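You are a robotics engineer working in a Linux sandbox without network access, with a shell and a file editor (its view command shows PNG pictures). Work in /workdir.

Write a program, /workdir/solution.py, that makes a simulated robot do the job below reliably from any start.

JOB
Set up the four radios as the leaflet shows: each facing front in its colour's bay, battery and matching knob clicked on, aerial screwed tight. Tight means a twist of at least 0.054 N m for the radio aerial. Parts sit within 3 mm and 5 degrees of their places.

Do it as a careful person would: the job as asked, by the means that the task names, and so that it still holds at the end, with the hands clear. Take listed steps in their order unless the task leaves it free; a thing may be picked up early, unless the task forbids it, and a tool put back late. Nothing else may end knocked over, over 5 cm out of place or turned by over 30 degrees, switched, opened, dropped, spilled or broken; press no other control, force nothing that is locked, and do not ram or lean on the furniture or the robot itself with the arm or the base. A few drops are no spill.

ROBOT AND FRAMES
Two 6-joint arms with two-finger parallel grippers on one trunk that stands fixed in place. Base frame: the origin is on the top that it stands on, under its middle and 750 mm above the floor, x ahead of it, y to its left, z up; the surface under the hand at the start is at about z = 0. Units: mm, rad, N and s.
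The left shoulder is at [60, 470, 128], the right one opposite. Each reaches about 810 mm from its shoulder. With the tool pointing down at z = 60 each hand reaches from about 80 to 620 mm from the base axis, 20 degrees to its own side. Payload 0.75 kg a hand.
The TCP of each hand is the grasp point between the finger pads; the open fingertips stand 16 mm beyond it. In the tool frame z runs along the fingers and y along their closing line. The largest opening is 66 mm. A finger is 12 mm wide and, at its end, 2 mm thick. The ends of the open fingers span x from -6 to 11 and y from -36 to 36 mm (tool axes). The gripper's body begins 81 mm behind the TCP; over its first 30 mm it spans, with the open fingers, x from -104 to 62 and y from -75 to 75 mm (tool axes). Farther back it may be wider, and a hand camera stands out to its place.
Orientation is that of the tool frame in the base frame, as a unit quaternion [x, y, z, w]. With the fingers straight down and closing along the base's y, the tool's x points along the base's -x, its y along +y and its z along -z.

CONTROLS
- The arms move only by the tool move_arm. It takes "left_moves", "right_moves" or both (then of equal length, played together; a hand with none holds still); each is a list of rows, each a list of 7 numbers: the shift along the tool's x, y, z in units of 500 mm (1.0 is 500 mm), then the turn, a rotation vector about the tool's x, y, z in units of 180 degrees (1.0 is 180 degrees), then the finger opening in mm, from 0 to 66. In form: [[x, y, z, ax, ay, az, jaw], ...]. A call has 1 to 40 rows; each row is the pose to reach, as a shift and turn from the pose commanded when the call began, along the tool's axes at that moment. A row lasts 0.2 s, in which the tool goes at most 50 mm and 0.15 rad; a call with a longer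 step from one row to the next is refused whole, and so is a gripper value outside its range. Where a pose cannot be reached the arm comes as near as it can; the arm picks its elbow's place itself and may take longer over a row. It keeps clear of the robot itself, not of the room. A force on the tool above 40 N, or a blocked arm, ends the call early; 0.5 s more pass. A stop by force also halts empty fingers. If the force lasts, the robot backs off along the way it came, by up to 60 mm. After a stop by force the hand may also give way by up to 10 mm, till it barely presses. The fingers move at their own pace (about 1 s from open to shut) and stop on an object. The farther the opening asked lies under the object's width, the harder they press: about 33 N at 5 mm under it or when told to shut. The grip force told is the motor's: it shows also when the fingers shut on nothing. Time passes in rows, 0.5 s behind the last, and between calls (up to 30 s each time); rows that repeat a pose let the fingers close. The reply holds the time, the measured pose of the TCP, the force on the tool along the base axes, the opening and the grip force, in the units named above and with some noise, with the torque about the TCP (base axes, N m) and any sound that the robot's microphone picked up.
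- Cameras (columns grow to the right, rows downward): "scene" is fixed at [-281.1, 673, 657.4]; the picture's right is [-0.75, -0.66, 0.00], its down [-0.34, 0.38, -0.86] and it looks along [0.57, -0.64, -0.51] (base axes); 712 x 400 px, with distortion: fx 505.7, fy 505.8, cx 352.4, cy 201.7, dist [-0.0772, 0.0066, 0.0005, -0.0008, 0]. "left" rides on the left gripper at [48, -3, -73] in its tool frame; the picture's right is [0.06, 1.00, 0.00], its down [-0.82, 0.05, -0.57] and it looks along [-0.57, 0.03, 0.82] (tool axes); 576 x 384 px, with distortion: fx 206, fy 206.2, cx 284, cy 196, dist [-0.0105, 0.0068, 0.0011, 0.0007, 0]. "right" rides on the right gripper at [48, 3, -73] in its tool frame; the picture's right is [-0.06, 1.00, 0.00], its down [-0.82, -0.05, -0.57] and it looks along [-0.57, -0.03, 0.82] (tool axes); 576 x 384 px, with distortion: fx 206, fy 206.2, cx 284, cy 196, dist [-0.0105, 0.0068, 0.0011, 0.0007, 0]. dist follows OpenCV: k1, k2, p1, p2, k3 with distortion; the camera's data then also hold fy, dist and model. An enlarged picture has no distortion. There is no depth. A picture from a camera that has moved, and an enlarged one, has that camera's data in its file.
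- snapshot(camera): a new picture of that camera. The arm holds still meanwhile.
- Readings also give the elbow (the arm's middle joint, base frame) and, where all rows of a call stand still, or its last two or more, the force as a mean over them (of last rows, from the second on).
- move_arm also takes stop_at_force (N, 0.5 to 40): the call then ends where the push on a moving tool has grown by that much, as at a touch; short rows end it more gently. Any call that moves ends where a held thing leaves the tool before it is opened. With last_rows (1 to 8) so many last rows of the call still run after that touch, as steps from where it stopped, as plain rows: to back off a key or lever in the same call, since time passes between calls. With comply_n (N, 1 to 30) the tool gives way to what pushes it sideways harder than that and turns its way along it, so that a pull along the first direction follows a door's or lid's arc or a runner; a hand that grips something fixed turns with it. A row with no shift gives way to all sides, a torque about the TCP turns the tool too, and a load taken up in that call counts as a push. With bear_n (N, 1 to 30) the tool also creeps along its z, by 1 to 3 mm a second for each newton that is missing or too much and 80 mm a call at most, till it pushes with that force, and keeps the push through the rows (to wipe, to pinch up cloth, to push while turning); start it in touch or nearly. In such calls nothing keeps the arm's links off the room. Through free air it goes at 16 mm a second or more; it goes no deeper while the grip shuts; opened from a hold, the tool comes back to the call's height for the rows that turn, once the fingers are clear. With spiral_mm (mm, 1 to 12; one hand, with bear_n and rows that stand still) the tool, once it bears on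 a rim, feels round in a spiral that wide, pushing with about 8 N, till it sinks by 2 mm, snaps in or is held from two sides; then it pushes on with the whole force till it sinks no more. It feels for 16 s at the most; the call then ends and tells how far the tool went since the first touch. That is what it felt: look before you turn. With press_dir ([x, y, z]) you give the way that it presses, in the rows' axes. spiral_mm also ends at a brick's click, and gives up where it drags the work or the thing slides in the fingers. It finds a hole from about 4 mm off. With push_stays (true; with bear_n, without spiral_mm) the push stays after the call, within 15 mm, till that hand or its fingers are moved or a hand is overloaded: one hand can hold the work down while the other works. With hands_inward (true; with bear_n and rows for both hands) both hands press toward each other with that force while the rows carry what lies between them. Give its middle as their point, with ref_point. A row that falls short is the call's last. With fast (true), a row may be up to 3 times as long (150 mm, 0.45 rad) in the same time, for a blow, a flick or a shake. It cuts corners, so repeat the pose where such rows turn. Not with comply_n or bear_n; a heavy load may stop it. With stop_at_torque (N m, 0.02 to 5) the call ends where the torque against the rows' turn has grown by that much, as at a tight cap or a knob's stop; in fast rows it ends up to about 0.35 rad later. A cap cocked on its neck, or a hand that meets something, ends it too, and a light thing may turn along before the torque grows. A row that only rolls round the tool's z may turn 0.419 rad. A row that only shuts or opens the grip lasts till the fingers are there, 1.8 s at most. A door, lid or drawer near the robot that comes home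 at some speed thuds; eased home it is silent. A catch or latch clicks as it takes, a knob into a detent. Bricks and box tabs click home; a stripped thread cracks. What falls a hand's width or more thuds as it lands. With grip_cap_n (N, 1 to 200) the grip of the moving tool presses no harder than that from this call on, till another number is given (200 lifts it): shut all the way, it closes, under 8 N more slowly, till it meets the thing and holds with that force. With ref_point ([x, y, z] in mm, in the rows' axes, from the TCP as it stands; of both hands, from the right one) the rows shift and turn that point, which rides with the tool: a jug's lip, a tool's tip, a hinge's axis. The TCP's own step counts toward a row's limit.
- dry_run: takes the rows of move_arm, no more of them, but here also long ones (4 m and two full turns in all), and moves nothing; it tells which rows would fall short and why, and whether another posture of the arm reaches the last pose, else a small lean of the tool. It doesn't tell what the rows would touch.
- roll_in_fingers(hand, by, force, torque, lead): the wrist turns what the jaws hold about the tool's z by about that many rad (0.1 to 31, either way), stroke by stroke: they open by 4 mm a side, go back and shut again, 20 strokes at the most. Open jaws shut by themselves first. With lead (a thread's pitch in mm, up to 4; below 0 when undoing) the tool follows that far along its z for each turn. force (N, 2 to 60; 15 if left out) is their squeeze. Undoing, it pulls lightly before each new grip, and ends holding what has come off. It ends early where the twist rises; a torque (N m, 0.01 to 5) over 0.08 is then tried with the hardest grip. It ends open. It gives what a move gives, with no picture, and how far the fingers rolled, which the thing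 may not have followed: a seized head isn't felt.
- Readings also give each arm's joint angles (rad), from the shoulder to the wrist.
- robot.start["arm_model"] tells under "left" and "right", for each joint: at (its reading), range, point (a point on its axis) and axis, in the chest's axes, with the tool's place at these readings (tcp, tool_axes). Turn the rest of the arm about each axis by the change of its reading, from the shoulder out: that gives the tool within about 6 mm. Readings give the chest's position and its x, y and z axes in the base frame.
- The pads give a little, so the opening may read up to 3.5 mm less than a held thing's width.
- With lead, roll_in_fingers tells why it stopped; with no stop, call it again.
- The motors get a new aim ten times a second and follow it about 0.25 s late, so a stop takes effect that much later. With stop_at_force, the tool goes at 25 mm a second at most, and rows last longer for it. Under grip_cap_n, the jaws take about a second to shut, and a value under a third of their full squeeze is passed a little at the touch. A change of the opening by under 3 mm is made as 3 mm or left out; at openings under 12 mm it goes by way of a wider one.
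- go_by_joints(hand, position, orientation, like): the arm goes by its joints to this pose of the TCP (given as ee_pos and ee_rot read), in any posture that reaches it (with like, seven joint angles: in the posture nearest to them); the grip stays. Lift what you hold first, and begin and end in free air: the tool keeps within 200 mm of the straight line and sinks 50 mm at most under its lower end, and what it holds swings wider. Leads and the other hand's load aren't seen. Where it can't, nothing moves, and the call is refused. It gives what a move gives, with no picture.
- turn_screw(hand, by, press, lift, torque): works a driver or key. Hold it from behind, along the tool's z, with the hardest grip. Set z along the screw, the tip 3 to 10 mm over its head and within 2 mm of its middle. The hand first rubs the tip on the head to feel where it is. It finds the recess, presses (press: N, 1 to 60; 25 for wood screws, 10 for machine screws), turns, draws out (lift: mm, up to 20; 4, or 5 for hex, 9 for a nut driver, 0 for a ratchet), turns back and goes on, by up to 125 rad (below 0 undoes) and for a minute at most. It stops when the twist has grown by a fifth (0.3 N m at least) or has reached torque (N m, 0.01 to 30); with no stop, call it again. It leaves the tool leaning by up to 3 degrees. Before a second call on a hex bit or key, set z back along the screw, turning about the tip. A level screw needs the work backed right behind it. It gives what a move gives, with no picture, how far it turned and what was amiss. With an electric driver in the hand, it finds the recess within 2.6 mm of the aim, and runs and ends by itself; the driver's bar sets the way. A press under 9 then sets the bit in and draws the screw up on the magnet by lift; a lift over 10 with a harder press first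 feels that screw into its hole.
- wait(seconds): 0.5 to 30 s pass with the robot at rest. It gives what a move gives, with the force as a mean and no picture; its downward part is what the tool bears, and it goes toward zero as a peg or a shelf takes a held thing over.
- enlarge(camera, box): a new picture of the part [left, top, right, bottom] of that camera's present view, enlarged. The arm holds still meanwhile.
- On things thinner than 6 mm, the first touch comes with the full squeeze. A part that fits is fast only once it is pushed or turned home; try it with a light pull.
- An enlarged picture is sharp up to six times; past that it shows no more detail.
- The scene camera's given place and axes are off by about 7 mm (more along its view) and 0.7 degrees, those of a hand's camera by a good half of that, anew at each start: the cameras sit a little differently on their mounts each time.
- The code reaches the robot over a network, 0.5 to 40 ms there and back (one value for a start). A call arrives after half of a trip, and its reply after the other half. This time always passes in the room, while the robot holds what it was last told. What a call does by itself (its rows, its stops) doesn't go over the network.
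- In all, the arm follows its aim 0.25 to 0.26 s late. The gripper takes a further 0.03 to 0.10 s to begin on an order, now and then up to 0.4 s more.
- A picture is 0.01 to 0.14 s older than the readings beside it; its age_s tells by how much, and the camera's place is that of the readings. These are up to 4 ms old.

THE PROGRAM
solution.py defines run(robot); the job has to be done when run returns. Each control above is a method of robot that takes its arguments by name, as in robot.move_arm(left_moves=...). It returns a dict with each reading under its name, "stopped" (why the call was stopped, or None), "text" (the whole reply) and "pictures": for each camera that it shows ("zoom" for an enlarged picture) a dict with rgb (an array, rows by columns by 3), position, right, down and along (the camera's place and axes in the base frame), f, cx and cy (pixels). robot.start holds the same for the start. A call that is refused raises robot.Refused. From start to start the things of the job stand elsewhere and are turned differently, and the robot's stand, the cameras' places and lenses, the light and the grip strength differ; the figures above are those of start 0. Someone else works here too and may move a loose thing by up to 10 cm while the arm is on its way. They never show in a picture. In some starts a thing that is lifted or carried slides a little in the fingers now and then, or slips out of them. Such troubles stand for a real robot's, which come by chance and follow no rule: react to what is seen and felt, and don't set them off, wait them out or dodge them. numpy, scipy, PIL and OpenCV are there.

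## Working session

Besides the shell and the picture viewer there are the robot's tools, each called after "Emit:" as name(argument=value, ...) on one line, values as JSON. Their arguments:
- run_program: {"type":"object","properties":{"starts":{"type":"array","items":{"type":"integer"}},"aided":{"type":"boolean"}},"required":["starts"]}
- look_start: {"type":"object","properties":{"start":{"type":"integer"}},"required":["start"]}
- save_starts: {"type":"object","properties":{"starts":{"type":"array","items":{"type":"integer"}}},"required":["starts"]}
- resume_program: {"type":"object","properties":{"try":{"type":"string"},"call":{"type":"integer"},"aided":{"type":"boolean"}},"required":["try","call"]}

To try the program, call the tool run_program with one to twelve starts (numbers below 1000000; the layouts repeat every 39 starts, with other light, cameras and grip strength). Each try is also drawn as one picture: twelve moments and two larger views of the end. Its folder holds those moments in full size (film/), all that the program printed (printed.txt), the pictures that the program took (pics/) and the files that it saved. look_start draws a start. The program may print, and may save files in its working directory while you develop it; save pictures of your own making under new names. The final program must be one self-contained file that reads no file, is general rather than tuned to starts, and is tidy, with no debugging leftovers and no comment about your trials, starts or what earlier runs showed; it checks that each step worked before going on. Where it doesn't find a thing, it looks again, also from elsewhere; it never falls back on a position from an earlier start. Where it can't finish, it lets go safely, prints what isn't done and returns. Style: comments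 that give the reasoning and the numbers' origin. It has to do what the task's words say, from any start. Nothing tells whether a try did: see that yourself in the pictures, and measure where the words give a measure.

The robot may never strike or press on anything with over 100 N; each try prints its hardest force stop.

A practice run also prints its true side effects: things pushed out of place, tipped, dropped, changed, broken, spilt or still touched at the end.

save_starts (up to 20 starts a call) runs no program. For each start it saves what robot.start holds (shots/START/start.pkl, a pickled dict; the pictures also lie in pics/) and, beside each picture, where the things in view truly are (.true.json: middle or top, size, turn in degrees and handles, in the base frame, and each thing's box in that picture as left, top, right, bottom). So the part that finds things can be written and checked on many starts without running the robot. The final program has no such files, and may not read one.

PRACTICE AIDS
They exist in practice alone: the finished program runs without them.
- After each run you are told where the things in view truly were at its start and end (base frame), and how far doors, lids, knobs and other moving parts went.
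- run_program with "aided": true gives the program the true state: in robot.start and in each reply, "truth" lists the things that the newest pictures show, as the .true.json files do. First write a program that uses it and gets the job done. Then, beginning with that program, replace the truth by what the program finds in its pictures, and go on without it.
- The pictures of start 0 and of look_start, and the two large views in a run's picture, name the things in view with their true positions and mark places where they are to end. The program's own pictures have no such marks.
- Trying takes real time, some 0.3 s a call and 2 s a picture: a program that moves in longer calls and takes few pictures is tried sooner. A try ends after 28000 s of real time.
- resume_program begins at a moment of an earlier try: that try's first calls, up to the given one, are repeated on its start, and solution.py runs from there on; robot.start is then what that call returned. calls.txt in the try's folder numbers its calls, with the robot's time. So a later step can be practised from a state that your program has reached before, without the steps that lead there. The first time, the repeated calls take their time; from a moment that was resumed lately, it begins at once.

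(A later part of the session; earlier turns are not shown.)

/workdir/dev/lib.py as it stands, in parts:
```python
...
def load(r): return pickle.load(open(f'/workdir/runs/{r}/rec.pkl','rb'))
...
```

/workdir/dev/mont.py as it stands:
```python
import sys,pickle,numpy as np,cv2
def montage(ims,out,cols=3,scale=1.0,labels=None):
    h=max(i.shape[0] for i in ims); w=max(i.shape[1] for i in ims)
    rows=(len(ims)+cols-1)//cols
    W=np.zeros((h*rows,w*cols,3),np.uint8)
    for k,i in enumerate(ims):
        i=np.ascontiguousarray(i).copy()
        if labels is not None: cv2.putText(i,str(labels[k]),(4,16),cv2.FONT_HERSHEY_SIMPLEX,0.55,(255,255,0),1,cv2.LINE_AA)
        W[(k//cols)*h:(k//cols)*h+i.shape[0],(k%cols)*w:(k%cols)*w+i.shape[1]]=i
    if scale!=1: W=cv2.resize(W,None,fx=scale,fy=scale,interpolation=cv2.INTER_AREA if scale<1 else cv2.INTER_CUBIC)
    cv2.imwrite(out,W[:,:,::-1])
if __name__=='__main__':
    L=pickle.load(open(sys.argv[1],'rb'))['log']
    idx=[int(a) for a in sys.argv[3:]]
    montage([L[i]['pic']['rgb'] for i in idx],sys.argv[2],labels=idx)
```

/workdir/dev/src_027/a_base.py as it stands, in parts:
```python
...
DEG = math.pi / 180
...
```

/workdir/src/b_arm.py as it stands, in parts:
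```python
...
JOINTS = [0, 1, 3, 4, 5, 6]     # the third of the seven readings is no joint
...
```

```bash
cd /workdir; sed -n 275,610p src/e_job.py
```

```text
                break

    def missing(self):
        """Those of the sixteen parts whose place is not known."""
        parts = []
        for name, shape in (('radio', RADIO), ('battery', BATTERY), ('knob', KNOB), ('aerial', AERIAL)):
            known = [part.colour for part in self.parts if part.name == name]
            if shape.tint is None:
                parts += [Part(name, shape, colour) for colour in COLOURS if colour not in known]
            else:
                parts += [Part(name, shape) for _ in COLOURS[len(known):]]
        return parts

    # ---- looking again

    def stations(self, target, distance, pitch):
        """Sends the nearer hand to look at target from four sides, as far as there is room for it."""
        arm = self.arms[int(target[1] > 0)]
        arm.jaw = 66.0 if arm.held is None else arm.jaw
        for bearing in (180, 90, 0, -90):
            poses = (self.view_pose(arm, target, distance, (bearing + aside) * DEG, (pitch - more) * DEG)
                     for more in (0, 15) for aside in (0, 25, -25))
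            T = next((T for T in poses if arm.reaches(T) and self.clearance(T, 66) > 20), None)
            if T is not None:
                self.travel(arm, T)
                yield arm

    def likely_poses(self, views, part, middle):
        """Poses within 150 mm of middle in which the part may rest, at different places, best first."""
        step = 3 if part.name == 'knob' else 5
        maps, hits = [EdgeMap(view, part, self.parts, 0.6 * step) for view in views], []
        for tile in lattice(120, 60) + (*middle, 0):
            if np.any(np.abs(tile[:2] - np.clip(tile[:2], *TABLE)) > 10):
                continue
            if np.max(tint_map(views, part.tint, ground_grid(tile, 36, self.level_at(tile)[0]), [12 * Z])) < 0.3:
                continue
            slides = lattice(30, step)
            slides[:, 2] = self.level_at(tile + slides)
            slides = np.r_[slides, slides + HOLDER_HEIGHT * Z]
            for ring in attitudes(part):
                hits.append(max((sweep(maps, part, shift(*tile) @ T, slides) for T in ring), key=lambda hit: hit[0]))
        poses = []
        for score, T in sorted(hits, key=lambda hit: -hit[0]):
            if score > 0.35 and all(np.linalg.norm(apply(T - other, part.shape.middle)) > 25 for other in poses):
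                poses.append(T)
        return poses

    def find_charger(self):
        for x, y in ((255, 60), (255, -60)):
            for arm in self.stations(np.array([x, y, CHARGER_TOP]), 340, 0):
                view = self.snapshot(arm)
                guess = charger_from_labels(view)
                if guess is not None:
                    self.charger.T = upright(*guess[:2, 3], 0, yaw_of(guess))
                    self.settle(self.charger)
                    if self.check_charger(arm, 0):
                        return self.settle(self.charger)
        raise Trouble('the charger was not found again')

    def find(self, part):
        """Looks for a part that was moved or dropped: around its last place, then all over the table."""
        last = np.clip(part.middle[:2], *TABLE) if part.T is not None else np.array([280, 0])
        places = sorted(itertools.product((90, 300), (-350, -117, 117, 350)), key=lambda p: np.linalg.norm(p - last))
        best = 0.62, None       # true poses have a merit of 0.7 to 1, others seldom over 0.6
        for x, y in [last] + places:
            views = [self.snapshot(arm) for arm in self.stations(np.array([max(x, 90), y, 30]), 310, 0)]
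            poses = [T for T in self.likely_poses(views, part, (x, y)) if self.is_free(part, T, -6)] if views else []
            for T in poses[:3]:
                middle = apply(T, part.shape.middle)
                close = [self.zoom(arm, [middle], 30 + part.shape.height / 3) for arm in self.stations(middle, 240, -15)]
                if close:
                    merit, T = identify(close, part, T, self.parts)
                    if merit > best[0] and self.is_free(part, T, -3):
                        best = merit, T
                if best[0] > 0.72:
                    return self.take_as(part, best[1])
        if best[1] is None:
            raise Trouble(f'the {part} was not found')
        self.take_as(part, best[1])

    def take_as(self, part, T):
        """Notes where a part was found. One that stands is on a level surface, or in a holder."""
        part.T, part.buried = T, 0.0
        if tilt_of(T) < LEANS:
            level = self.level_at(T[:3, 3])[0]
            part.T = upright(*T[:2, 3], level if T[2, 3] < level + 7 else T[2, 3], yaw_of(T))
            if self.room(apply(part.T, [5 * Z]), self.fixtures) < -3:
                part.buried = HOLDER_HEIGHT

    # ---- moving about

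    def raised(self, arm, T):
        """The tool pose T, or so much higher that the fingers and what they hold pass over everything."""
        tops = [apply(part.T, np.concatenate(part.shape.hulls))[:, 2].max() for part in self.parts if part.in_hand is None]
        safe = max(tops + [BOARD_TOP + RADIO.height]) + 22      # the tool may sag by 10 mm on the way
        points = [FINGERTIP * Z] if arm.held is None else apply(arm.held.in_hand, np.concatenate(arm.held.shape.hulls))
        return shift(z=max(0.0, safe - apply(T, points)[:, 2].min())) @ T

    def move(self, arm, T, pace=35.0):
        for _ in range(2):      # where the robot only swerved from its own body, the move is made again
            if arm.move(T, pace):
                return
            if arm.held is not None and 'left the tool' in arm.reply['text']:
                raise self.dropped(arm)
            if arm.reply['stopped']:
                break
        if arm.reply['stopped'] or np.linalg.norm(arm.miss(arm.leaned(T))[:3]) > 20:
            raise Trouble(f'the {arm.side} arm was stopped on its way')

    def rise(self, arm):
        above = self.raised(arm, arm.tool)
        if above[2, 3] - arm.tool[2, 3] > 10:
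            self.move(arm, above, 20)

    def rest(self, arm):
        self.rise(arm)
        self.move(arm, hand_down((280, arm.sign * 430, 290), math.pi))

    def travel(self, arm, T):
        """Up, across over everything, and down to T. The other arm is sent out of the way first."""
        if self.active not in (None, arm):
            self.rest(self.active)
        self.active = arm
        self.rise(arm)
        above = self.raised(arm, T)
        if arm.held is not None and above[2, 3] - arm.tool[2, 3] > 35:
            self.move(arm, shift(z=above[2, 3] - arm.tool[2, 3]) @ arm.tool, 20)    # room to swing it upright
        self.move(arm, above)
        if above[2, 3] - T[2, 3] > 1:
            self.move(arm, T, 20)

    def clearance(self, T, opening, part=None, level=0.0):
        """The least gap between the hand at T, or on its way down there, and the things around. The
        fingers may come near to the part and to the surface, at that level, on which it rests."""
        things = [thing for thing in self.parts + self.fixtures if thing is not part]
        fingers, hand = (np.concatenate([apply(T, points) + z * Z for z in (0, 25, 50)])
                         for points in (finger_points(opening), HAND))
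        return min(self.room(fingers, [thing for thing in things if thing.shape.height > level + 3]),
                   self.room(hand, things), hand[:, 2].min())

    def grasps(self, part, T, goal=None, slack=0.0):
        """The ways to hold the part at T and, without letting go, at goal: (merit, arm, tool pose in the
        part's frame). Room for the fingers counts most, then a bent arm and an unwound wrist."""
        fit, ways = FITS[part.name], []
        for arm, yaw in itertools.product(self.arms, fit.closing or np.arange(0, 360, 15) * DEG):
            grasp = fit.grasp(yaw)
            tools = [T @ grasp] + ([] if goal is None else [shift(z=5) @ goal @ grasp])
            far = max(arm.stretch(tool) for tool in tools)
            # A round part may arrive at any yaw.
            rolls = [abs(arm.roll_at(tool)) for tool in tools[:1 if part.shape.is_round else 2]]
            if far < STRETCH + slack and max(rolls) < ROLL_LIMIT:
                merit = min(self.clearance(tools[0], fit.opening, part, T[2, 3]), 12) - 0.5 * rolls[0] - far / 100
                # A battery's pocket shows only to a camera behind the radio.
                ways.append((merit + 2 * (part.name == 'battery' and yaw > 0), arm, grasp))
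        return sorted(ways, key=lambda way: -way[0])

    # ---- taking and putting

    def seat_of(self, part, carrier):
        if part.name == 'radio':
            return carrier.T @ shift(BAY_X[COLOURS.index(part.colour)], BAY_Y, BAY_FLOOR)
        return carrier.T @ FITS[part.name].seat

    def pick(self, arm, part, grasp):
        """Takes the part a little way up. False if it slid in the fingers and was set back."""
        fit = FITS[part.name]
        over = part.shape.height - (fit.centre[2] - FINGERTIP)      # lifts the fingertips to its top
        arm.jaw = 66.0
        self.travel(arm, shift(z=over + 22) @ part.T @ grasp)
        if not self.check_standing(arm, part):
            raise Lost(part)
        arm.grip(fit.opening)
        place = self.levelled(part.T)
        T = place @ grasp
        self.move(arm, shift(z=over + 8) @ T, 10)
        arm.nudge(arm.leaned(shift(z=over + 4) @ T))
        self.move(arm, shift(z=9) @ T, 10)
        arm.glide(T)
        arm.grip(0)
        if not fit.fills(arm.width):
            arm.grip(fit.opening)
            raise Lost(part)
        buried = part.buried
        self.take_up(arm, part, grasp)
        depth = arm.tip()[2]
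        self.move(arm, shift(z=HOLDER_HEIGHT + 8) @ arm.tool, 6)
        self.check_held(arm)
        # It is set back if little of it is left between the pads; into a holder only if it has not left that.
        if arm.tip()[2] > depth + (11 if buried else 6):
            self.set_down(arm, place, yaw_of(arm.tool))
            part.buried = buried
            return False
        return True

    @staticmethod
    def levelled(T):
        return upright(*T[:3, 3], yaw_of(T))

    @staticmethod
    def take_up(arm, part, grasp):
        """From now on the part counts as held. The pads centre it between them and square it up, but
        leave it free along their faces."""
        off = to_twist(inverse(arm.tool) @ part.T @ grasp) * (1, 0, 1, 0, 1, 0)
        arm.held, part.in_hand, part.buried = part, from_twist(off) @ inverse(grasp), 0.0

    @staticmethod
    def hand_off(arm):
        """From now on the held part counts as standing where it is."""
        part = arm.held
        part.T, part.in_hand, arm.held = arm.tool @ part.in_hand, None, None

    def withdraw(self, arm, top):
        arm.ease()
        arm.grip(min(66, max(arm.width + 14, 22)))
        self.move(arm, shift(z=top + 22 - apply(arm.tool, arm.tip())[2]) @ arm.tool, 10)
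        arm.grip(66)

    def holding_at(self, arm, T, yaw=None):
        """The tool pose that puts the held part at T. A round part is turned to give the tool that yaw."""
        tool = T @ inverse(arm.held.in_hand)
        if yaw is not None:
            tool = T @ upright(0, 0, 0, yaw - yaw_of(tool)) @ inverse(arm.held.in_hand)
        return tool

    def set_down(self, arm, T, yaw=None):
        part = arm.held
        arm.glide(shift(z=-3) @ self.holding_at(arm, T, yaw), touch=5)
        if tilt_of(arm.tool) > math.pi - 20 * DEG:
            arm.press(2, 0.8)
        else:
            self.feel_down(arm)
        self.hand_off(arm)
        self.withdraw(arm, part.T[2, 3] + part.shape.height)
        part.T = shift(*(part.middle - apply(T, part.shape.middle))[:2]) @ T

    @staticmethod
    def feel_down(arm):
        """Goes on down until the hand stops sinking. The robot's own pressing goes along the fingers,
        which is of no use when they are tilted."""
        for _ in range(6):
            before = arm.tool
            arm.nudge(shift(z=-2.5) @ before)
            if before[2, 3] - arm.tool[2, 3] < 1.0:
                break

    def put_aside(self, arm, T):
        part, yaw = arm.held, None
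        if part.shape.is_round:
            yaw = yaw_of(T @ next(grasp for _, other, grasp in self.grasps(part, T, slack=SLACK) if other is arm))
        self.travel(arm, shift(z=22) @ self.holding_at(arm, T, yaw))
        self.check_held(arm)
        self.set_down(arm, T, yaw)

    # ---- parts that have fallen

    def holds(self, part, T, steep=False):
        """The ways to take a part that lies or leans at T, best first: across its level width, the
        fingers tilted along it. If steep, only those from which it can be stood up at once."""
        if part.shape.is_round:
            level = unit(np.cross(Z, T[2, :3])) if abs(T[2, 2]) < 0.95 else None
            acrosses = [level, -level] if level is not None else [turn(Z * a * DEG) @ X for a in range(0, 360, 45)]
            point, width = {'knob': 11, 'aerial': 22}[part.name] * Z, FITS[part.name].width
        else:
            axis = int(abs(T[2, 1]) < abs(T[2, 0]))
            acrosses = [np.eye(3)[axis], -np.eye(3)[axis]]
            point = np.array({'radio': (0, TOWER_Y, 88), 'battery': (0, 0, 78)}[part.name])
            width = {'radio': (48, 21.5), 'battery': (52, 17)}[part.name][axis]
        ground, found = self.level_at(apply(T, point))[0], []
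        for across, tilt in itertools.product(acrosses, np.arange(-50, 51, 10) * DEG):
            along = turn(across * tilt) @ unit(T[2, :3] @ across * across - T[2, :3])
            if steep and -along[2] < math.cos(51 * DEG):
                continue
            R = np.column_stack([np.cross(across, along), across, along])
            for depth, play in itertools.product((3, 7, 12), (7, 14)):
                grasp = pose(R, point) @ shift(-PAD_X, 0, depth - FINGERTIP)
                arms = [arm for arm in self.arms if arm.reaches(T @ grasp)]
                if arms and (depth == 3 or apply(T @ grasp, finger_points(width))[:, 2].min() > ground + 1):
                    gap = self.clearance(T @ grasp, width + play, part, ground)
                    # With the camera on the upper side, the part is seen better.
                    merit = min(gap, 10) + 0.25 * (depth + play) + (T @ grasp)[2, 0]
                    found += [Hold(arm, grasp, width, width + play, gap, merit) for arm in arms]
        return sorted(found, key=lambda hold: -hold.merit)

    def placing(self, part, hold, attitude):
        """Free places at which that hold can put the part down in that attitude."""
        for (x, y), yaw in itertools.product(self.free_spots(part, hold.arm)[:30], range(0, 360, 30)):
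            T = upright(x, y, 0, yaw * DEG) @ attitude
            if (hold.arm.reaches(T @ hold.grasp) and self.clearance(T @ hold.grasp, hold.opening, part) > 12
                    and self.room(apply(T, np.concatenate(part.shape.hulls)), self.others(part)) > 12):
                yield T

    def plan_turn(self, part):
        """A hold and a goal for a fallen part. The hand can tilt by 40 degrees one way and 50 the other,
        just enough to stand it up; where it lies too cramped for that, it is first laid in the open."""
        def best(holds, gap):
            distinct = {}
            for hold in holds:
                if hold.gap > gap:
                    distinct.setdefault((hold.arm, *hold.grasp[:3, :3].round(2).ravel()), hold)
            return list(distinct.values())[:8]

        for hold in best(self.holds(part, part.T, steep=True), 5):
            for T in self.placing(part, hold, np.eye(4)):
                return hold, T
        for hold in best(self.holds(part, part.T), -3):
            for side in (90, -90):
                flat = part.shape.resting(turn(hold.grasp[:3, 1] * side * DEG))
                for T in itertools.islice(self.placing(part, hold, flat), 24):
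                    if best(self.holds(part, T, steep=True), 9):
                        return hold, T
        raise Trouble(f'the {part} lies where it cannot be taken')

    def turn_up(self, part):
        """Stands a fallen part up, or lays it where that can be done."""
        hold, goal = self.plan_turn(part)
        arm = hold.arm
        arm.jaw = 66.0
        self.travel(arm, shift(z=45) @ part.T @ hold.grasp @ shift(z=-15))
        view = self.zoom(arm, apply(part.T, part.shape.edges[:, :3]), 15)
        _, T = sweep([EdgeMap(view, part, self.parts, 1.0)], part, part.T, lattice(13.5, 1.5))
        sighting = Sighting(view, part, T, spread(1.5, 1.5, 2, 2), self.parts, (3, 2, 1.2, 0.8, 0.5))
        if sighting.support < 0.5:
            raise Lost(part)
        part.T = sighting.T
        T = part.T @ hold.grasp
        arm.grip(hold.opening)
        self.move(arm, shift(z=25) @ T, 10)
        arm.glide(T, touch=6)
        if part.shape.is_round and apply(T, finger_points(0))[:, 2].min() < self.level_at(part.middle)[0] + 4:
            self.feel_down(arm)     # the fingertips have to be on the ground to get below its middle
            arm.ease()
        arm.grip(0)
        if not hold.width - 6 < arm.width < hold.width + 3:
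            self.withdraw(arm, part.middle[2] + 30)
            raise Lost(part)
        self.take_up(arm, part, hold.grasp)
```

```bash
cd /workdir; cat dev/hook.py dev/x13.py dev/build.sh; for s in 1 3 4 9; do echo == $s; grep -n '!!' runs/031_start$s/log.txt | cut -c1-330 | head -12; done
```

```text
# ---- DEV HOOK
import sys, pickle as _pk, traceback as _tb
np.set_printoptions(suppress=True,linewidth=200,precision=1)
_LOG=open('log.txt','w')
def L(*a): _LOG.write(f'[{len(REC.log)}] '+' '.join(str(x) for x in a)+'\n');_LOG.flush()
class _Rec:
    def __init__(s,robot): s._r=robot;s.start=robot.start;s.Refused=robot.Refused;s.log=[]
    def __getattr__(s,n):
        f=getattr(s._r,n)
        def g(**k):
            STATES[len(s.log)]=_state()
            r=f(**k);s.log.append((n,k,r))
            odd=[l for l in r.get('text','').split('\n') if n not in('snapshot','enlarge') and not l.startswith(('left_','right_','chest','time_s','left joints','right joints','stops so'))]
            if odd: L('  !!',n,odd)
            return r
        return g
SEEN={};NOTES=[];STATES={};JOB=None
def _state():
    if JOB is None: return None
    P=JOB.parts;ix=lambda p:P.index(p) if p in P else None
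    return _pk.dumps(dict(arms=[{k:(ix(v) if k=='held' else v) for k,v in a.__dict__.items() if k not in('robot','chain','reply','mount_misfit')} for a in JOB.arms],
      parts=[{k:(ix(v) if k=='home' else v) for k,v in p.__dict__.items() if k!='shape'} for p in P],active=None if JOB.active is None else JOB.arms.index(JOB.active)))
_SH=lambda n:globals()[n.upper()]
def restore(robot,run_name,call):
    global REC,JOB
    st,states=_pk.load(open(f'/workdir/runs/{run_name}/states.pkl','rb'));S=_pk.loads(states[call])
    REC=_Rec(robot);REC.start=st;REC.log=[('none',{},{})]*call;JOB=Job(REC);JOB.working=1
    JOB.parts=[Part(p['name'],_SH(p['name'])) for p in S['parts']]
    for p,d in zip(JOB.parts,S['parts']):
        p.__dict__.update(d);p.home=None if d['home'] is None else JOB.parts[d['home']]
    JOB.charger=JOB.parts[0];JOB.fixtures+=[Part('holders',SOCKETS,T=b.T) for b in JOB.parts if b.name=='board']
    for p in JOB.parts: p.is_done=p.is_done or (p.home is not None and 'is_done' not in S['parts'][0])
    for a,d in zip(JOB.arms,S['arms']):
        a.__dict__.update(d);a.held=None if d['held'] is None else JOB.parts[d['held']]
    JOB.active=None if S['active'] is None else JOB.arms[S['active']]
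    return JOB
def part_named(n): return [p for p in JOB.parts if str(p)==n][0]
def _save():
    _pk.dump((REC.start,REC.log,NOTES),open('rec.pkl','wb'));_pk.dump((REC.start,STATES),open('states.pkl','wb'))
def _tw(T): v=to_twist(T);return np.r_[v[:3],v[3:]/DEG]
def _wrap(cls,name,after):
    f=getattr(cls,name)
    def g(s,*a,**k):
        r=f(s,*a,**k);after(s,r,*a,**k);return r
    setattr(cls,name,g)
def _v(s,r,arm,pic): s.idx=len(REC.log)-1
_wrap(View,'__init__',_v)
def _s(s,r,view,part,guess,doubt,others=(),*a,**k):
    if hasattr(JOB,'working') and not sys._getframe(2).f_code.co_name=='<genexpr>':
        NOTES.append(dict(idx=view.idx,side=view.arm.side,cal=view.arm.cal.copy(),white=view.arm.white,q=view.q,width=view.width,name=part.name,colour=part.colour,buried=part.buried,T=s.T,guess=guess,doubt=doubt,support=s.support,held=part.in_hand is not None,
          others=[(o.name,o.colour,o.T.copy(),None if o.in_hand is None else o.in_hand.copy()) for o in others if o is not part]))
        L('    sight',len(NOTES)-1,part,'held' if part.in_hand is not None else '',f'sup {s.support:.2f} n {s.count}','d',_tw(inverse(view.tool@part.in_hand if part.in_hand is not None else part.T)@s.T) if part.T is not None else '')
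_wrap(Sighting,'__init__',_s)
_wrap(Arm,'glide',lambda s,r,goal,*a,**k:L('    glide',s.miss(goal)[:3],s.miss(goal)[3:]/DEG,s.force))
_wrap(Arm,'press',lambda s,r,d,*a,**k:L('     press',d,k,'tip',apply(s.tool,s.tip()),'F',s.force,'w',s.width,'t',s.reply['time_s']))
_wrap(Arm,'roll',lambda s,r,a,*b,**k:L('     roll',round(a,2),'->',round(r,2),'F',s.force,'Tq',s.reply[s.side+'_wrist_torque'][2],'w',s.width,'g',s.reply[s.side+'_grasp_force']) if a>0 else 0)
_push=Arm.push
def _p(s,g,*b):
    i=len(REC.log);_push(s,g,*b);F=np.array([r[s.side+'_wrist_force'] for _,_,r in REC.log[i:]])
    L('     push',s.miss(g)[:3],s.miss(g)[3:]/DEG,'steps',len(F),'Fmax %.0f lat %.0f'%(F[:,2].max(),np.hypot(F[:,0],F[:,1]).max()),'F',s.force,s.clicked)
Arm.push=_p
_wrap(Job,'pick',lambda s,r,arm,part,*a:L('  picked',r,arm.side,part,'w',arm.width,None if part.in_hand is None else part.in_hand[:3,3]))
_wrap(Job,'survey_board',lambda s,r,arm,*a:L('survey',arm.side,arm.cal[:6]/DEG,arm.cal[6:9],arm.cal[9:12]/DEG,arm.cal[12:15],[(str(p),p.T[:2,3],round(yaw_of(p.T)/DEG)) for p in s.parts]))
def _co(s,r,arm,part,carrier):
    if part.in_hand is not None: L('   rel',_tw(inverse(s.seat_of(part,carrier))@arm.tool@part.in_hand)[:5])
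_wrap(Job,'check_carrier',_co)
_wrap(Job,'centre_on',lambda s,r,arm,part:L('     centred',apply(inverse(arm.tool),apply(part.T,20*Z))))
_wrap(Job,'find',lambda s,r,part:L('  FOUND AGAIN',part,part.middle,'tilt %.0f yaw %.0f'%(tilt_of(part.T)/DEG,yaw_of(part.T)/DEG),'buried',part.buried))
_wrap(Job,'plan_turn',lambda s,r,part:L('  TURN',part,r[0].arm.side,'merit %.1f'%r[0].merit,'open',r[0].opening,'pick z',(part.T@r[0].grasp)[:3,2]*10,'x up %.2f'%(part.T@r[0].grasp)[2,0],'goal',r[1][:3,3],'tilt %.0f'%(tilt_of(r[1])/DEG),'z',(r[1]@r[0].grasp)[:3,2]*10))
_id=identify
def identify(*a):
    JOB.__dict__.pop('working',0);r=_id(*a);JOB.working=1;L('  IDENT',len(a[0]),'views merit %.2f'%r[0],apply(r[1],a[1].shape.middle),'tilt %.0f'%(tilt_of(r[1])/DEG));return r
_ti=Trouble.__init__
def _tinit(s,*a): Exception.__init__(s,*a);L('  MISHAP',a[0],sys._getframe(1).f_code.co_name,sys._getframe(2).f_code.co_name)
Trouble.__init__=_tinit
_fd=Job.feel_down
def _feel(arm): _fd(arm);L('     felt','tip',apply(arm.tool,arm.tip()),'F',arm.force)
Job.feel_down=staticmethod(_feel)
_inst=Job.install
def _install(s,part,carrier,*a):
    s.working=1;L('install',part,carrier);_inst(s,part,carrier,*a);L('  done',part,_tw(inverse(s.seat_of(part,carrier))@part.T))
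Job.install=_install
def run(robot):
    global REC,JOB
    REC=_Rec(robot);JOB=Job(REC)
    try: JOB.run()
    except Exception: L(_tb.format_exc());print(_tb.format_exc().strip().split('\n')[-1])
    finally: _save()
def experiment(run_name,call):
    def deco(f):
        def run(robot):
            job=restore(robot,run_name,call)
            try: f(job,job.active)
            except Exception: L(_tb.format_exc());print(_tb.format_exc().strip().split('\n')[-1])
            finally: _save()
        globals()['run']=run
    return deco
_pick=Job.pick;_DROPPED=set();_RNG=None
def _pk2(s,arm,part,grasp):
    global _RNG
    if _RNG is None: _RNG=np.random.default_rng(int(abs(s.charger.T[0,3])*10))
    r=_pick(s,arm,part,grasp)
    if r and id(part) not in _DROPPED:
        _DROPPED.add(id(part))
        if _RNG.random()<dict(radio=.25,knob=.25,battery=.5,aerial=.5)[part.name]:
            a=_RNG.uniform(0,6.28);tilt=dict(radio=14,knob=25).get(part.name,1)
            s.move(arm,shift(*_RNG.normal(size=2)*2,45)@arm.tool@pose(turn(tilt*DEG*np.array([math.cos(a),math.sin(a),0]))))
            L('DROP',part);arm.grip(66);raise s.dropped(arm)
    return r
Job.pick=_pk2
#!/bin/bash
cd /workdir; cat src/*.py "$@" > solution.py; python -m py_compile solution.py && wc -l solution.py
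== 1
116:[482]   !! move_arm ["right hand out of reach, approached as far as the arm can: row 1 (row 1: the arm would meet the robot's body; short by 5.0 mm and 0.017 rad)"]
117:[483]   !! move_arm ["right hand out of reach, approached as far as the arm can: row 1 (row 1: the arm would meet the robot's body; short by 8.0 mm and 0.017 rad)"]
119:[484]   !! move_arm ["right hand out of reach, approached as far as the arm can: row 1 (row 1: the arm would meet the robot's body; short by 14.0 mm and 0.017 rad)"]
120:[485]   !! move_arm ["right hand out of reach, approached as far as the arm can: row 1 (row 1: the arm would meet the robot's body; short by 12.0 mm and 0.017 rad)"]
122:[486]   !! move_arm ["right hand out of reach, approached as far as the arm can: row 1 (row 1: the arm would meet the robot's body; short by 13.0 mm and 0.017 rad)"]
123:[487]   !! move_arm ["right hand out of reach, approached as far as the arm can: row 1 (row 1: the arm would meet the robot's body; short by 13.0 mm and 0.017 rad)"]
125:[488]   !! move_arm ["right hand out of reach, approached as far as the arm can: row 1 (row 1: the arm would meet the robot's body; short by 14.0 mm and 0.017 rad)"]
126:[489]   !! move_arm ["right hand out of reach, approached as far as the arm can: row 1 (row 1: the arm would meet the robot's body; short by 14.0 mm and 0.017 rad)"]
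128:[490]   !! move_arm ["right hand out of reach, approached as far as the arm can: row 1 (row 1: the arm would meet the robot's body; short by 15.0 mm and 0.017 rad)"]
129:[491]   !! move_arm ["right hand out of reach, approached as far as the arm can: row 1 (row 1: the arm would meet the robot's body; short by 12.0 mm and 0.017 rad)"]
131:[492]   !! move_arm ["right hand out of reach, approached as far as the arm can: row 1 (row 1: the arm would meet the robot's body; short by 13.0 mm and 0.017 rad)"]
132:[493]   !! move_arm ["right hand out of reach, approached as far as the arm can: row 1 (row 1: the arm would meet the robot's body; short by 14.0 mm and 0.017 rad)"]
== 3
136:[360]   !! move_arm ['the right tool went since the first touch: [0.7, -0.3, -7.0]', 'stopped in row 3 (right hand): it sank and bears again, or is held from two sides; the commanded pose is now the measured one']
141:[370]   !! move_arm ['heard: snap']
164:[417]   !! move_arm ['heard: snap']
191:[493]   !! move_arm ['the left tool went since the first touch: [0.0, 0.3, -6.7]', 'stopped in row 3 (left hand): it sank and bears again, or is held from two sides; the commanded pose is now the measured one']
196:[501]   !! move_arm ['heard: snap']
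215:[540]   !! move_arm ['the left tool went since the first touch: [1.7, 1.1, -20.7]', 'stopped in row 3 (left hand): it sank and bears again, or is held from two sides; the commanded pose is now the measured one']
220:[547]   !! move_arm ['heard: snap']
236:[580]   !! move_arm ['the right tool went since the first touch: [1.0, 0.2, -1.2]', 'heard: snap', 'stopped in row 3 (right hand): it sank and bears again, or is held from two sides; the commanded pose is now the measured one']
276:[713]   !! move_arm ['the right tool went since the first touch: [0.5, -0.7, -8.1]', 'heard: snap', 'stopped in row 3 (right hand): it sank and bears again, or is held from two sides; the commanded pose is now the measured one']
310:[797]   !! move_arm ['heard: snap']
330:[839]   !! move_arm ['heard: snap']
382:[1007]   !! move_arm ['stopped in row 39 (right hand): the torque grew by the amount asked; the commanded pose is now the measured one']
== 4
15:[101]   !! move_arm ['stopped in row 6 (left hand): the held thing left the tool; the commanded pose is now the measured one']
67:[213]   !! move_arm ['stopped in row 5 (left hand): the held thing left the tool; the commanded pose is now the measured one']
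85:[265]   !! move_arm ['the left tool went since the first touch: [0.3, 0.4, -20.3]', 'stopped in row 3 (left hand): it sank and bears again, or is held from two sides; the commanded pose is now the measured one']
138:[377]   !! move_arm ['the right tool went since the first touch: [-0.1, 0.1, -6.7]', 'stopped in row 3 (right hand): it sank and bears again, or is held from two sides; the commanded pose is now the measured one']
143:[386]   !! move_arm ['heard: snap']
166:[431]   !! move_arm ['heard: snap']
189:[479]   !! move_arm ['heard: snap']
235:[635]   !! move_arm ['heard: snap']
274:[774]   !! move_arm ['heard: snap']
290:[809]   !! move_arm ['heard: snap']
307:[862]   !! move_arm ["left hand out of reach, approached as far as the arm can: row 1 (row 1: the arm would meet the robot's body; short by 3.0 mm and 0.0 rad)"]
308:[863]   !! move_arm ["left hand out of reach, approached as far as the arm can: row 1 (row 1: the arm would meet the robot's body; short by 9.0 mm and 0.017 rad)"]
== 9
18:[89]   !! move_arm ['the right tool went since the first touch: [-0.5, 0.0, -19.8]', 'stopped in row 3 (right hand): it sank and bears again, or is held from two sides; the commanded pose is now the measured one']
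32:[113]   !! move_arm ['stopped in row 5 (right hand): the held thing left the tool; the commanded pose is now the measured one']
91:[252]   !! move_arm ['heard: thud', 'stopped in row 8 (left hand): the held thing left the tool; the commanded pose is now the measured one']
164:[516]   !! move_arm ['the right tool went since the first touch: [-1.6, -1.5, -19.5]', 'stopped in row 3 (right hand): it sank and bears again, or is held from two sides; the commanded pose is now the measured one']
169:[524]   !! move_arm ['heard: snap']
193:[572]   !! move_arm ['heard: snap']
216:[767]   !! move_arm ["left hand out of reach, approached as far as the arm can: row 22 (row 22: the arm would meet the robot's body; short by 11.0 mm and 0.175 rad)"]
217:[768]   !! move_arm ["left hand out of reach, approached as far as the arm can: row 1 (row 1: the arm would meet the robot's body; short by 6.0 mm and 0.052 rad)"]
219:[770]   !! move_arm ["left hand out of reach, approached as far as the arm can: row 2 (row 2: the arm would meet the robot's body; short by 8.0 mm and 0.017 rad)"]
220:[771]   !! move_arm ["left hand out of reach, approached as far as the arm can: row 2 (row 2: the arm would meet the robot's body; short by 9.0 mm and 0.017 rad)"]
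222:[773]   !! move_arm ["left hand out of reach, approached as far as the arm can: row 2 (row 2: the arm would meet the robot's body; short by 8.0 mm and 0.017 rad)"]
223:[774]   !! move_arm ["left hand out of reach, approached as far as the arm can: row 2 (row 2: the arm would meet the robot's body; short by 8.0 mm and 0.017 rad)"]
```

```bash
cd /workdir; cat dev/lib.py | head -60; cat dev/tr.py; ls runs | tr '\n' ' '; for d in runs/0[23]*; do n=$(grep -c "meet the robot" $d/log.txt 2>/dev/null); [ "$n" != 0 ] && [ -n "$n" ] && echo $d $n; done
```

```text
import pickle,sys,glob,os
sys.path.insert(0,'/workdir/dev')
from mont import montage
for _f in sorted(glob.glob('/workdir/src/*.py')): exec(compile(open(_f).read(),_f,'exec'))
np.set_printoptions(suppress=True,linewidth=220,precision=2)
def load(r): return pickle.load(open(f'/workdir/runs/{r}/rec.pkl','rb'))
class FakeRobot:
    def __init__(s,st): s.start=st
def draw(view,pts,col=(255,0,255),im=None,k=1):
    if im is None: im=cv2.resize(np.clip(view.image*150,0,255).astype(np.uint8),None,fx=k,fy=k,interpolation=cv2.INTER_CUBIC)
    for u,v in pts:
        if -5<u<view.size[0]+5 and -5<v<view.size[1]+5: cv2.circle(im,(int(round(((u+.5)*k-.5)*16)),int(round(((v+.5)*k-.5)*16))),9,col,-1,cv2.LINE_AA,4)
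    return im
def overlay(view,items,others=(),k=1):
    im=draw(view,[],k=k)
    for part,T in items:
        P=view.outline(part,T,others)[0];draw(view,view.pixels(apply(T,P)),im=im,k=k)
    return im
def truth_of(st,log):
    th={}
    for r in [st]+[l[2] for l in log]:
        for t in r.get('truth') or []: th.setdefault((t['name'],round(t['centre'][0]/20),round(t['centre'][1]/20)),t)
    return list(th.values())
SH=dict(radio=RADIO,battery=BATTERY,knob=KNOB,aerial=AERIAL,charger=CHARGER,board=BOARD)
def revive(st,log,n):
    arm=Arm(FakeRobot(st),n['side']);arm.cal=n['cal'];arm.white=n['white'];arm.q=n['q'];arm.width=n['width']
    v=View(arm,list(log[n['idx']][2]['pictures'].values())[0]);p=Part(n['name'],SH[n['name']],n['colour'],n['T']);p.buried=n['buried']
    O=[]
    for a,c,T,h in n['others']: o=Part(a,SH[a],c,T);o.in_hand=h;O.append(o)
    return v,p,O
# truth of things matching a word near the hand, call by call
from lib import *
run,a,b,word=sys.argv[1],int(sys.argv[2]),int(sys.argv[3]),sys.argv[4]
st,log,notes=load(run);p=None
for i in range(a,b):
    n,k,r=log[i]
    if n=='move_arm':
        side='left' if 'left_moves' in k else 'right';p=np.array(r[side+'_ee_pos']);rows=k[side+'_moves']
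        h=f"{len(rows)}r dz {-rows[-1][2]*500:.0f} jaw {rows[-1][6]:.0f} { {x:y for x,y in k.items() if 'moves' not in x} or ''} {p.round(0)} w {r[side+'_gripper_width']} F {r[side+'_wrist_force']}"
    else: h=n
    if p is None: continue
    T=[t for t in r.get('truth') or [] if any(w in t['name'] for w in word.split(',')) and np.linalg.norm((t['centre']-p)[:2])<(float(sys.argv[5]) if len(sys.argv)>5 else 45)]
    print(i,h,[(t['name'].split()[-1][0],*map(int,t['centre']),int(t['yaw']),t.get('tilt')) for t in T])
002_start1 003_start0 004_start0 005_start0 005_start16 005_start7 006_start7 007_start0 007_start16 009_start10 009_start6 010_start6 011_start0 012_start0 013_start0 014_start0 015_start0 016_start0 017_start0 018_start0 019_start0 020_start0 020_start1 020_start2 020_start3 021_start1 022_start1 023_start0 023_start2 023_start4 023_start5 023_start6 023_start7 024_start2 025_start10 025_start4 025_start5 025_start6 025_start7 025_start8 026_start10 026_start11 026_start5 026_start7 026_start8 026_start9 027_start12 027_start13 027_start14 027_start15 027_start16 027_start17 027_start18 027_start19 028_start0 029_start0 030_start1 030_start2 030_start3 030_start4 030_start6 030_start7 030_start8 030_start9 031_start1 031_start3 031_start4 031_start9 runs/030_start7 5
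runs/030_start9 1
runs/031_start1 14
runs/031_start3 10
runs/031_start4 7
runs/031_start9 64
```

```bash
cd /workdir; sed -n 95,120p runs/031_start1/log.txt | cut -c1-260; echo; sed -n 205,220p runs/031_start9/log.txt | cut -c1-260; echo; grep -n "MISHAP\|meet the\|TURN\|FOUND\|DROP" runs/031_start3/log.txt | cut -c1-230 | head -50
```

```text
[391]     sight 42 blue radio  sup 0.91 n 188 d [ 0.1 -0.6  1.2  0.1  0.2 -0.1]
[391]   done blue radio [ 0.1 -0.6  1.2  0.1  0.2 -0.1]
[391] install battery green radio
[395]     sight 43 battery  sup 0.96 n 112 d [-0.6 -1.8  1.6 -0.  -0.1  0.8]
[402]     glide [-0.5 -0.7 -0.9] [-0.4 -0.1 -0.1] [0.3 0.8 1.4]
[405]     sight 44 battery held sup 0.59 n 139 d [ 0.6  1.8  2.   1.  -0.5 -1.5]
[405]   picked True right battery w 51.1 [ 4.5  0.6 86.1]
[406] DROP battery
[407]   MISHAP the battery is not where it was __init__ dropped
[432]   IDENT 3 views merit 0.95 [ 345.2 -310.6   25.5] tilt 97
[432]   FOUND AGAIN battery [ 345.2 -310.6   25.5] tilt 97 yaw -107 buried 0.0
[432]   TURN battery right merit 15.6 open 66 pick z [ 3.2 -1.3 -9.4] x up 0.34 goal [ 123.  -294.8    8.5] tilt 90 z [-2.3  4.  -8.9]
[436]     sight 45 battery  sup 0.95 n 102 d [ 0.   0.7 -0.5 -0.6 -0.3  0.1]
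[447]     glide [ 0.3  0.5 -0.9] [-0.2 -0.1 -0.3] [0.  1.6 1.9]
[450]     sight 46 battery held sup 0.86 n 119 d [-1.   0.1  0.3  1.2  0.6 -0.6]
[455]     sight 47 battery held sup 0.83 n 119 d [ 0.1 -0.3  0.4 -0.  -0.1 -0.3]
[461]     glide [-0.2 -0.2 -5.6] [-0.1 -0.  -0.2] [-0.3 -8.  15.9]
[462]      felt tip [ 123.4 -294.7   10.7] F [ -2.5 -12.2  23. ]
[466]   TURN battery right merit 14.9 open 66 pick z [ 3.2 -5.6 -7.7] x up 0.64 goal [ 100. -255.    0.] tilt 0 z [-3.8  6.6 -6.4]
[470]     sight 48 battery  sup 0.74 n 100 d [10.2  1.4 11.6 -1.8  0.7 -0.7]
[480]     glide [-0.8 -0.5 -1. ] [ 0.3 -0.6  0.6] [-0.8  1.1  1.2]
[482]   !! move_arm ["right hand out of reach, approached as far as the arm can: row 1 (row 1: the arm would meet the robot's body; short by 5.0 mm and 0.017 rad)"]
[483]   !! move_arm ["right hand out of reach, approached as far as the arm can: row 1 (row 1: the arm would meet the robot's body; short by 8.0 mm and 0.017 rad)"]
[483]   MISHAP the right arm was stopped on its way move turn_up
[484]   !! move_arm ["right hand out of reach, approached as far as the arm can: row 1 (row 1: the arm would meet the robot's body; short by 14.0 mm and 0.017 rad)"]
[485]   !! move_arm ["right hand out of reach, approached as far as the arm can: row 1 (row 1: the arm would meet the robot's body; short by 12.0 mm and 0.017 rad)"]

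[629]   IDENT 4 views merit 0.35 [187.2 383.9  36.6] tilt 3
[638]   IDENT 4 views merit 0.40 [306.9 260.5  62.5] tilt 7
[656]   IDENT 4 views merit 0.39 [307.6 249.5  49.9] tilt 100
[669]   IDENT 4 views merit 0.42 [263.8 388.   33.7] tilt 5
[682]   IDENT 4 views merit 0.60 [315.6 392.1  23.7] tilt 93
[698]   IDENT 2 views merit 0.56 [304.9  11.5  22.4] tilt 172
[709]   IDENT 3 views merit 0.60 [303.4 -32.6  34.3] tilt 1
[714]   IDENT 2 views merit 0.48 [297.8  10.4  66.8] tilt 93
[736]   IDENT 4 views merit 0.34 [234.9 389.9  20.1] tilt 88
[745]   IDENT 4 views merit 0.24 [141.2 394.9  66. ] tilt 168
[757]   IDENT 4 views merit 0.23 [-59.5 259.6  38.3] tilt 24
[767]   !! move_arm ["left hand out of reach, approached as far as the arm can: row 22 (row 22: the arm would meet the robot's body; short by 11.0 mm and 0.175 rad)"]
[768]   !! move_arm ["left hand out of reach, approached as far as the arm can: row 1 (row 1: the arm would meet the robot's body; short by 6.0 mm and 0.052 rad)"]
[768]   MISHAP the left arm was stopped on its way move travel
[770]   !! move_arm ["left hand out of reach, approached as far as the arm can: row 2 (row 2: the arm would meet the robot's body; short by 8.0 mm and 0.017 rad)"]
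[771]   !! move_arm ["left hand out of reach, approached as far as the arm can: row 2 (row 2: the arm would meet the robot's body; short by 9.0 mm and 0.017 rad)"]

8:[70] DROP red radio
9:[71]   MISHAP the red radio is not where it was __init__ dropped
12:[104]   FOUND AGAIN red radio [ 332.8 -375.1   62.2] tilt 0 yaw -19 buried 0.0
172:[437] DROP battery
173:[438]   MISHAP the battery is not where it was __init__ dropped
175:[459]   FOUND AGAIN battery [298.7 371.7  55. ] tilt 0 yaw -90 buried 13.5
248:[601] DROP blue knob
249:[602]   MISHAP the blue knob is not where it was __init__ dropped
251:[624]   FOUND AGAIN blue knob [ 192.8 -233.6   21.6] tilt 86 yaw -163 buried 0.0
252:[624]   TURN blue knob right merit 12.8 open 23.5 pick z [-1.8  6.2 -7.7] x up 0.64 goal [175. -90.   0.] tilt 0 z [-3.5  6.3 -6.9]
261:[662]   MISHAP the blue knob is not where it was __init__ pick
263:[684]   FOUND AGAIN blue knob [223.8 -45.9   8.5] tilt 0 yaw -180 buried 0.0
290:[737] DROP red knob
291:[738]   MISHAP the red knob is not where it was __init__ dropped
293:[760]   FOUND AGAIN red knob [231.9 334.5  17.5] tilt 0 yaw 0 buried 0.0
338:[860] DROP aerial
339:[861]   MISHAP the aerial is not where it was __init__ dropped
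341:[883]   FOUND AGAIN aerial [ 264.  -191.8   18.8] tilt 90 yaw -12 buried 0.0
342:[883]   TURN aerial right merit 15.2 open 28 pick z [  0.  -0. -10.] x up -0.00 goal [ 175. -121.    7.] tilt 90 z [  0.  -0. -10.]
350:[915]   TURN aerial right merit 14.9 open 28 pick z [ 0.  -6.4 -7.7] x up 0.64 goal [175. -90.   0.] tilt 0 z [-3.8  6.6 -6.4]
395:[1032] DROP aerial
396:[1033]   MISHAP the aerial is not where it was __init__ dropped
398:[1062]   FOUND AGAIN aerial [ 204.8 -357.5   25.4] tilt 110 yaw 155 buried 0.0
399:[1062]   TURN aerial right merit 12.5 open 28 pick z [-1.4 -3.1 -9.4] x up 0.34 goal [159.9 -62.9   7. ] tilt 90 z [ 3.1 -5.6 -7.7]
406:[1094]   TURN aerial right merit 13.6 open 28 pick z [-3.1  5.6 -7.7] x up -0.64 goal [175. -90.   0.] tilt 0 z [ 6.7  3.7 -6.4]
453:[1207] DROP aerial
454:[1208]   MISHAP the aerial is not where it was __init__ dropped
459:[1293]   FOUND AGAIN aerial [222.6 366.2  25.4] tilt 107 yaw 175 buried 0.0
460:[1293]   TURN aerial left merit 16.8 open 28 pick z [-0.3 -3.4 -9.4] x up 0.34 goal [159.1  93.4   7. ] tilt 90 z [ 3.1  5.2 -8. ]
467:[1324]   TURN aerial left merit 14.9 open 28 pick z [-3.3 -5.5 -7.7] x up 0.64 goal [175. 120.   0.] tilt 0 z [-3.9 -6.6 -6.4]
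513:[1437] DROP aerial
514:[1438]   MISHAP the aerial is not where it was __init__ dropped
517:[1477]   FOUND AGAIN aerial [144.1 391.8   8.7] tilt 90 yaw 127 buried 0.0
518:[1477]   TURN aerial left merit 2.4 open 28 pick z [-5.1 -3.9 -7.7] x up 0.64 goal [159.5  93.1   7. ] tilt 90 z [ 3.2  5.5 -7.7]
519:[1480]   !! move_arm ["left hand out of reach, approached as far as the arm can: row 7 (row 7: the arm would meet the robot's body; short by 18.0 mm and 0.017 rad)"]
520:[1481]   !! move_arm ["left hand out of reach, approached as far as the arm can: row 1 (row 1: the arm would meet the robot's body; short by 13.0 mm and 0.017 rad)"]
521:[1481]   MISHAP the left arm was stopped on its way move travel
522:[1484]   TURN aerial left merit 2.4 open 28 pick z [-5.1 -3.9 -7.7] x up 0.64 goal [159.5  93.1   7. ] tilt 90 z [ 3.2  5.5 -7.7]
523:[1487]   !! move_arm ["left hand out of reach, approached as far as the arm can: row 7 (row 7: the arm would meet the robot's body; short by 16.0 mm and 0.0 rad)"]
524:[1488]   !! move_arm ["left hand out of reach, approached as far as the arm can: row 1 (row 1: the arm would meet the robot's body; short by 13.0 mm and 0.017 rad)"]
525:[1488]   MISHAP the left arm was stopped on its way move travel
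526:[1491]   TURN aerial left merit 2.4 open 28 pick z [-5.1 -3.9 -7.7] x up 0.64 goal [159.5  93.1   7. ] tilt 90 z [ 3.2  5.5 -7.7]
527:[1494]   !! move_arm ["left hand out of reach, approached as far as the arm can: row 7 (row 7: the arm would meet the robot's body; short by 16.0 mm and 0.0 rad)"]
528:[1495]   !! move_arm ["left hand out of reach, approached as far as the arm can: row 1 (row 1: the arm would meet the robot's body; short by 13.0 mm and 0.017 rad)"]
529:[1495]   MISHAP the left arm was stopped on its way move travel
530:[1498]   TURN aerial left merit 2.4 open 28 pick z [-5.1 -3.9 -7.7] x up 0.64 goal [159.5  93.1   7. ] tilt 90 z [ 3.2  5.5 -7.7]
531:[1501]   !! move_arm ["left hand out of reach, approached as far as the arm can: row 7 (row 7: the arm would meet the robot's body; short by 17.0 mm and 0.0 rad)"]
532:[1502]   !! move_arm ["left hand out of reach, approached as far as the arm can: row 1 (row 1: the arm would meet the robot's body; short by 13.0 mm and 0.017 rad)"]
533:[1502]   MISHAP the left arm was stopped on its way move travel
534:[1505]   TURN aerial left merit 2.4 open 28 pick z [-5.1 -3.9 -7.7] x up 0.64 goal [159.5  93.1   7. ] tilt 90 z [ 3.2  5.5 -7.7]
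```

```bash
cd /workdir/dev; cat > sc1.py <<'E'
from lib import *
import glob
rows=[]
for d in sorted(glob.glob('/workdir/runs/0[23]*')):
    try: st,log,notes=load(os.path.basename(d))
    except Exception as e: continue
    last=None
    for i,(n,k,r) in enumerate(log):
        if n!='move_arm': continue
        side='left' if 'left_moves' in k else 'right'
        hit="meet the robot" in r['text']
        q=np.array(r[side+'_joint angles'])[JOINTS]*(np.array([-1,1,1,-1,1,-1]) if side=='left' else 1)
        rows.append((os.path.basename(d),i,side,hit,q,np.array(r[side+'_ee_pos']),np.array(r[side+'_ee_rot'])))
pickle.dump(rows,open('/tmp/sc.pkl','wb'))
prev=None
for d,i,side,hit,q,p,rot in rows:
    if hit and (prev is None or prev[0]!=d or np.abs(prev[1]-q).max()>0.05):
        R=Rotation.from_quat(rot).as_matrix();sh=np.array([60,470 if side=='left' else -470,128])
        print(d,i,side,'q',(q/DEG).round(0),'p',p.round(0),'z',R[:,2],'x',R[:,0],'stretch %.0f'%np.linalg.norm(p-200*R[:,2]-sh))
        prev=d,q
print(len(rows))
E
python sc1.py; python - <<'E'
import pickle
st=pickle.load(open('/workdir/shots/0/start.pkl','rb'))
print(st['arm_model']['right'])
E
```

```text
030_start7 158 left q [-105.    8.   92.   -3.   91.   21.] p [-46. 124. 173.] z [-0.02  0.18 -0.98] x [0.59 0.8  0.13] stretch 463
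030_start9 151 right q [ 92.  11.  87.   4.  93. -30.] p [ 30. -94. 177.] z [-0.07 -0.18 -0.98] x [ 0.53 -0.84  0.11] stretch 479
031_start1 481 right q [ 96.  24. 112. -16.  85. -16.] p [  85. -206.   19.] z [ 0.33 -0.6  -0.73] x [ 0.35 -0.64  0.68] stretch 388
031_start3 1479 left q [  3. -18. 144. -17.  90. -27.] p [158. 416. 102.] z [-0.55 -0.32 -0.77] x [-0.62 -0.46  0.63] stretch 244
031_start4 861 left q [-46. -26. 155.  -3.  54.  -4.] p [154. 360.  37.] z [-0.07  0.   -1.  ] x [-0.77  0.64  0.05] stretch 189
031_start9 766 left q [-107.   11.   75.   14.  100.   46.] p [ -9.  79. 242.] z [ 0.25  0.02 -0.97] x [0.85 0.48 0.23] stretch 515
031_start9 1668 left q [  9. -19. 144. -17.  90. -25.] p [165. 427. 104.] z [-0.49 -0.37 -0.79] x [-0.62 -0.5   0.61] stretch 244
031_start9 1765 left q [-110.   -7.  139.   19.   84.   20.] p [ 75. 319.  80.] z [ 0.5   0.4  -0.77] x [0.57 0.52 0.64] stretch 268
20061
{'at': [0.35605, -0.1199, 0.0, 1.64235, -0.00122, 1.62822, 0.35291], 'range': [[-3.05433, 3.05433], [-1.81514, 1.22173], [0.0, 0.0], [0.03491, 3.10669], [-3.05433, 3.05433], [-1.8326, 2.19911], [-3.05433, 3.05433]], 'point': [[60.0, -470.0, -48.0], [60.0, -470.0, 0.0], [60.0, -470.0, 0.0], [81.8, -461.9, 305.0], [269.0, -392.3, 314.7], [362.6, -357.5, 319.5], [361.8, -357.9, 214.8]], 'axis': [[0.0, 0.0, 1.0], [-0.3485, 0.9373, 0.0], [0.0, 0.0, 0.0], [-0.3485, 0.9373, 0.0], [0.9362, 0.3481, 0.0484], [-0.3485, 0.9373, -0.0013], [-0.008, -0.0043, -1.0]], 'slides': [False, False, False, False, False, False, False], 'tcp': [361.1, -358.3, 119.8], 'tool_axes': [[-1.0, -0.0023, 0.0072], [-0.0023, 1.0, -0.0043], [-0.0072, -0.0043, -1.0]]}
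```

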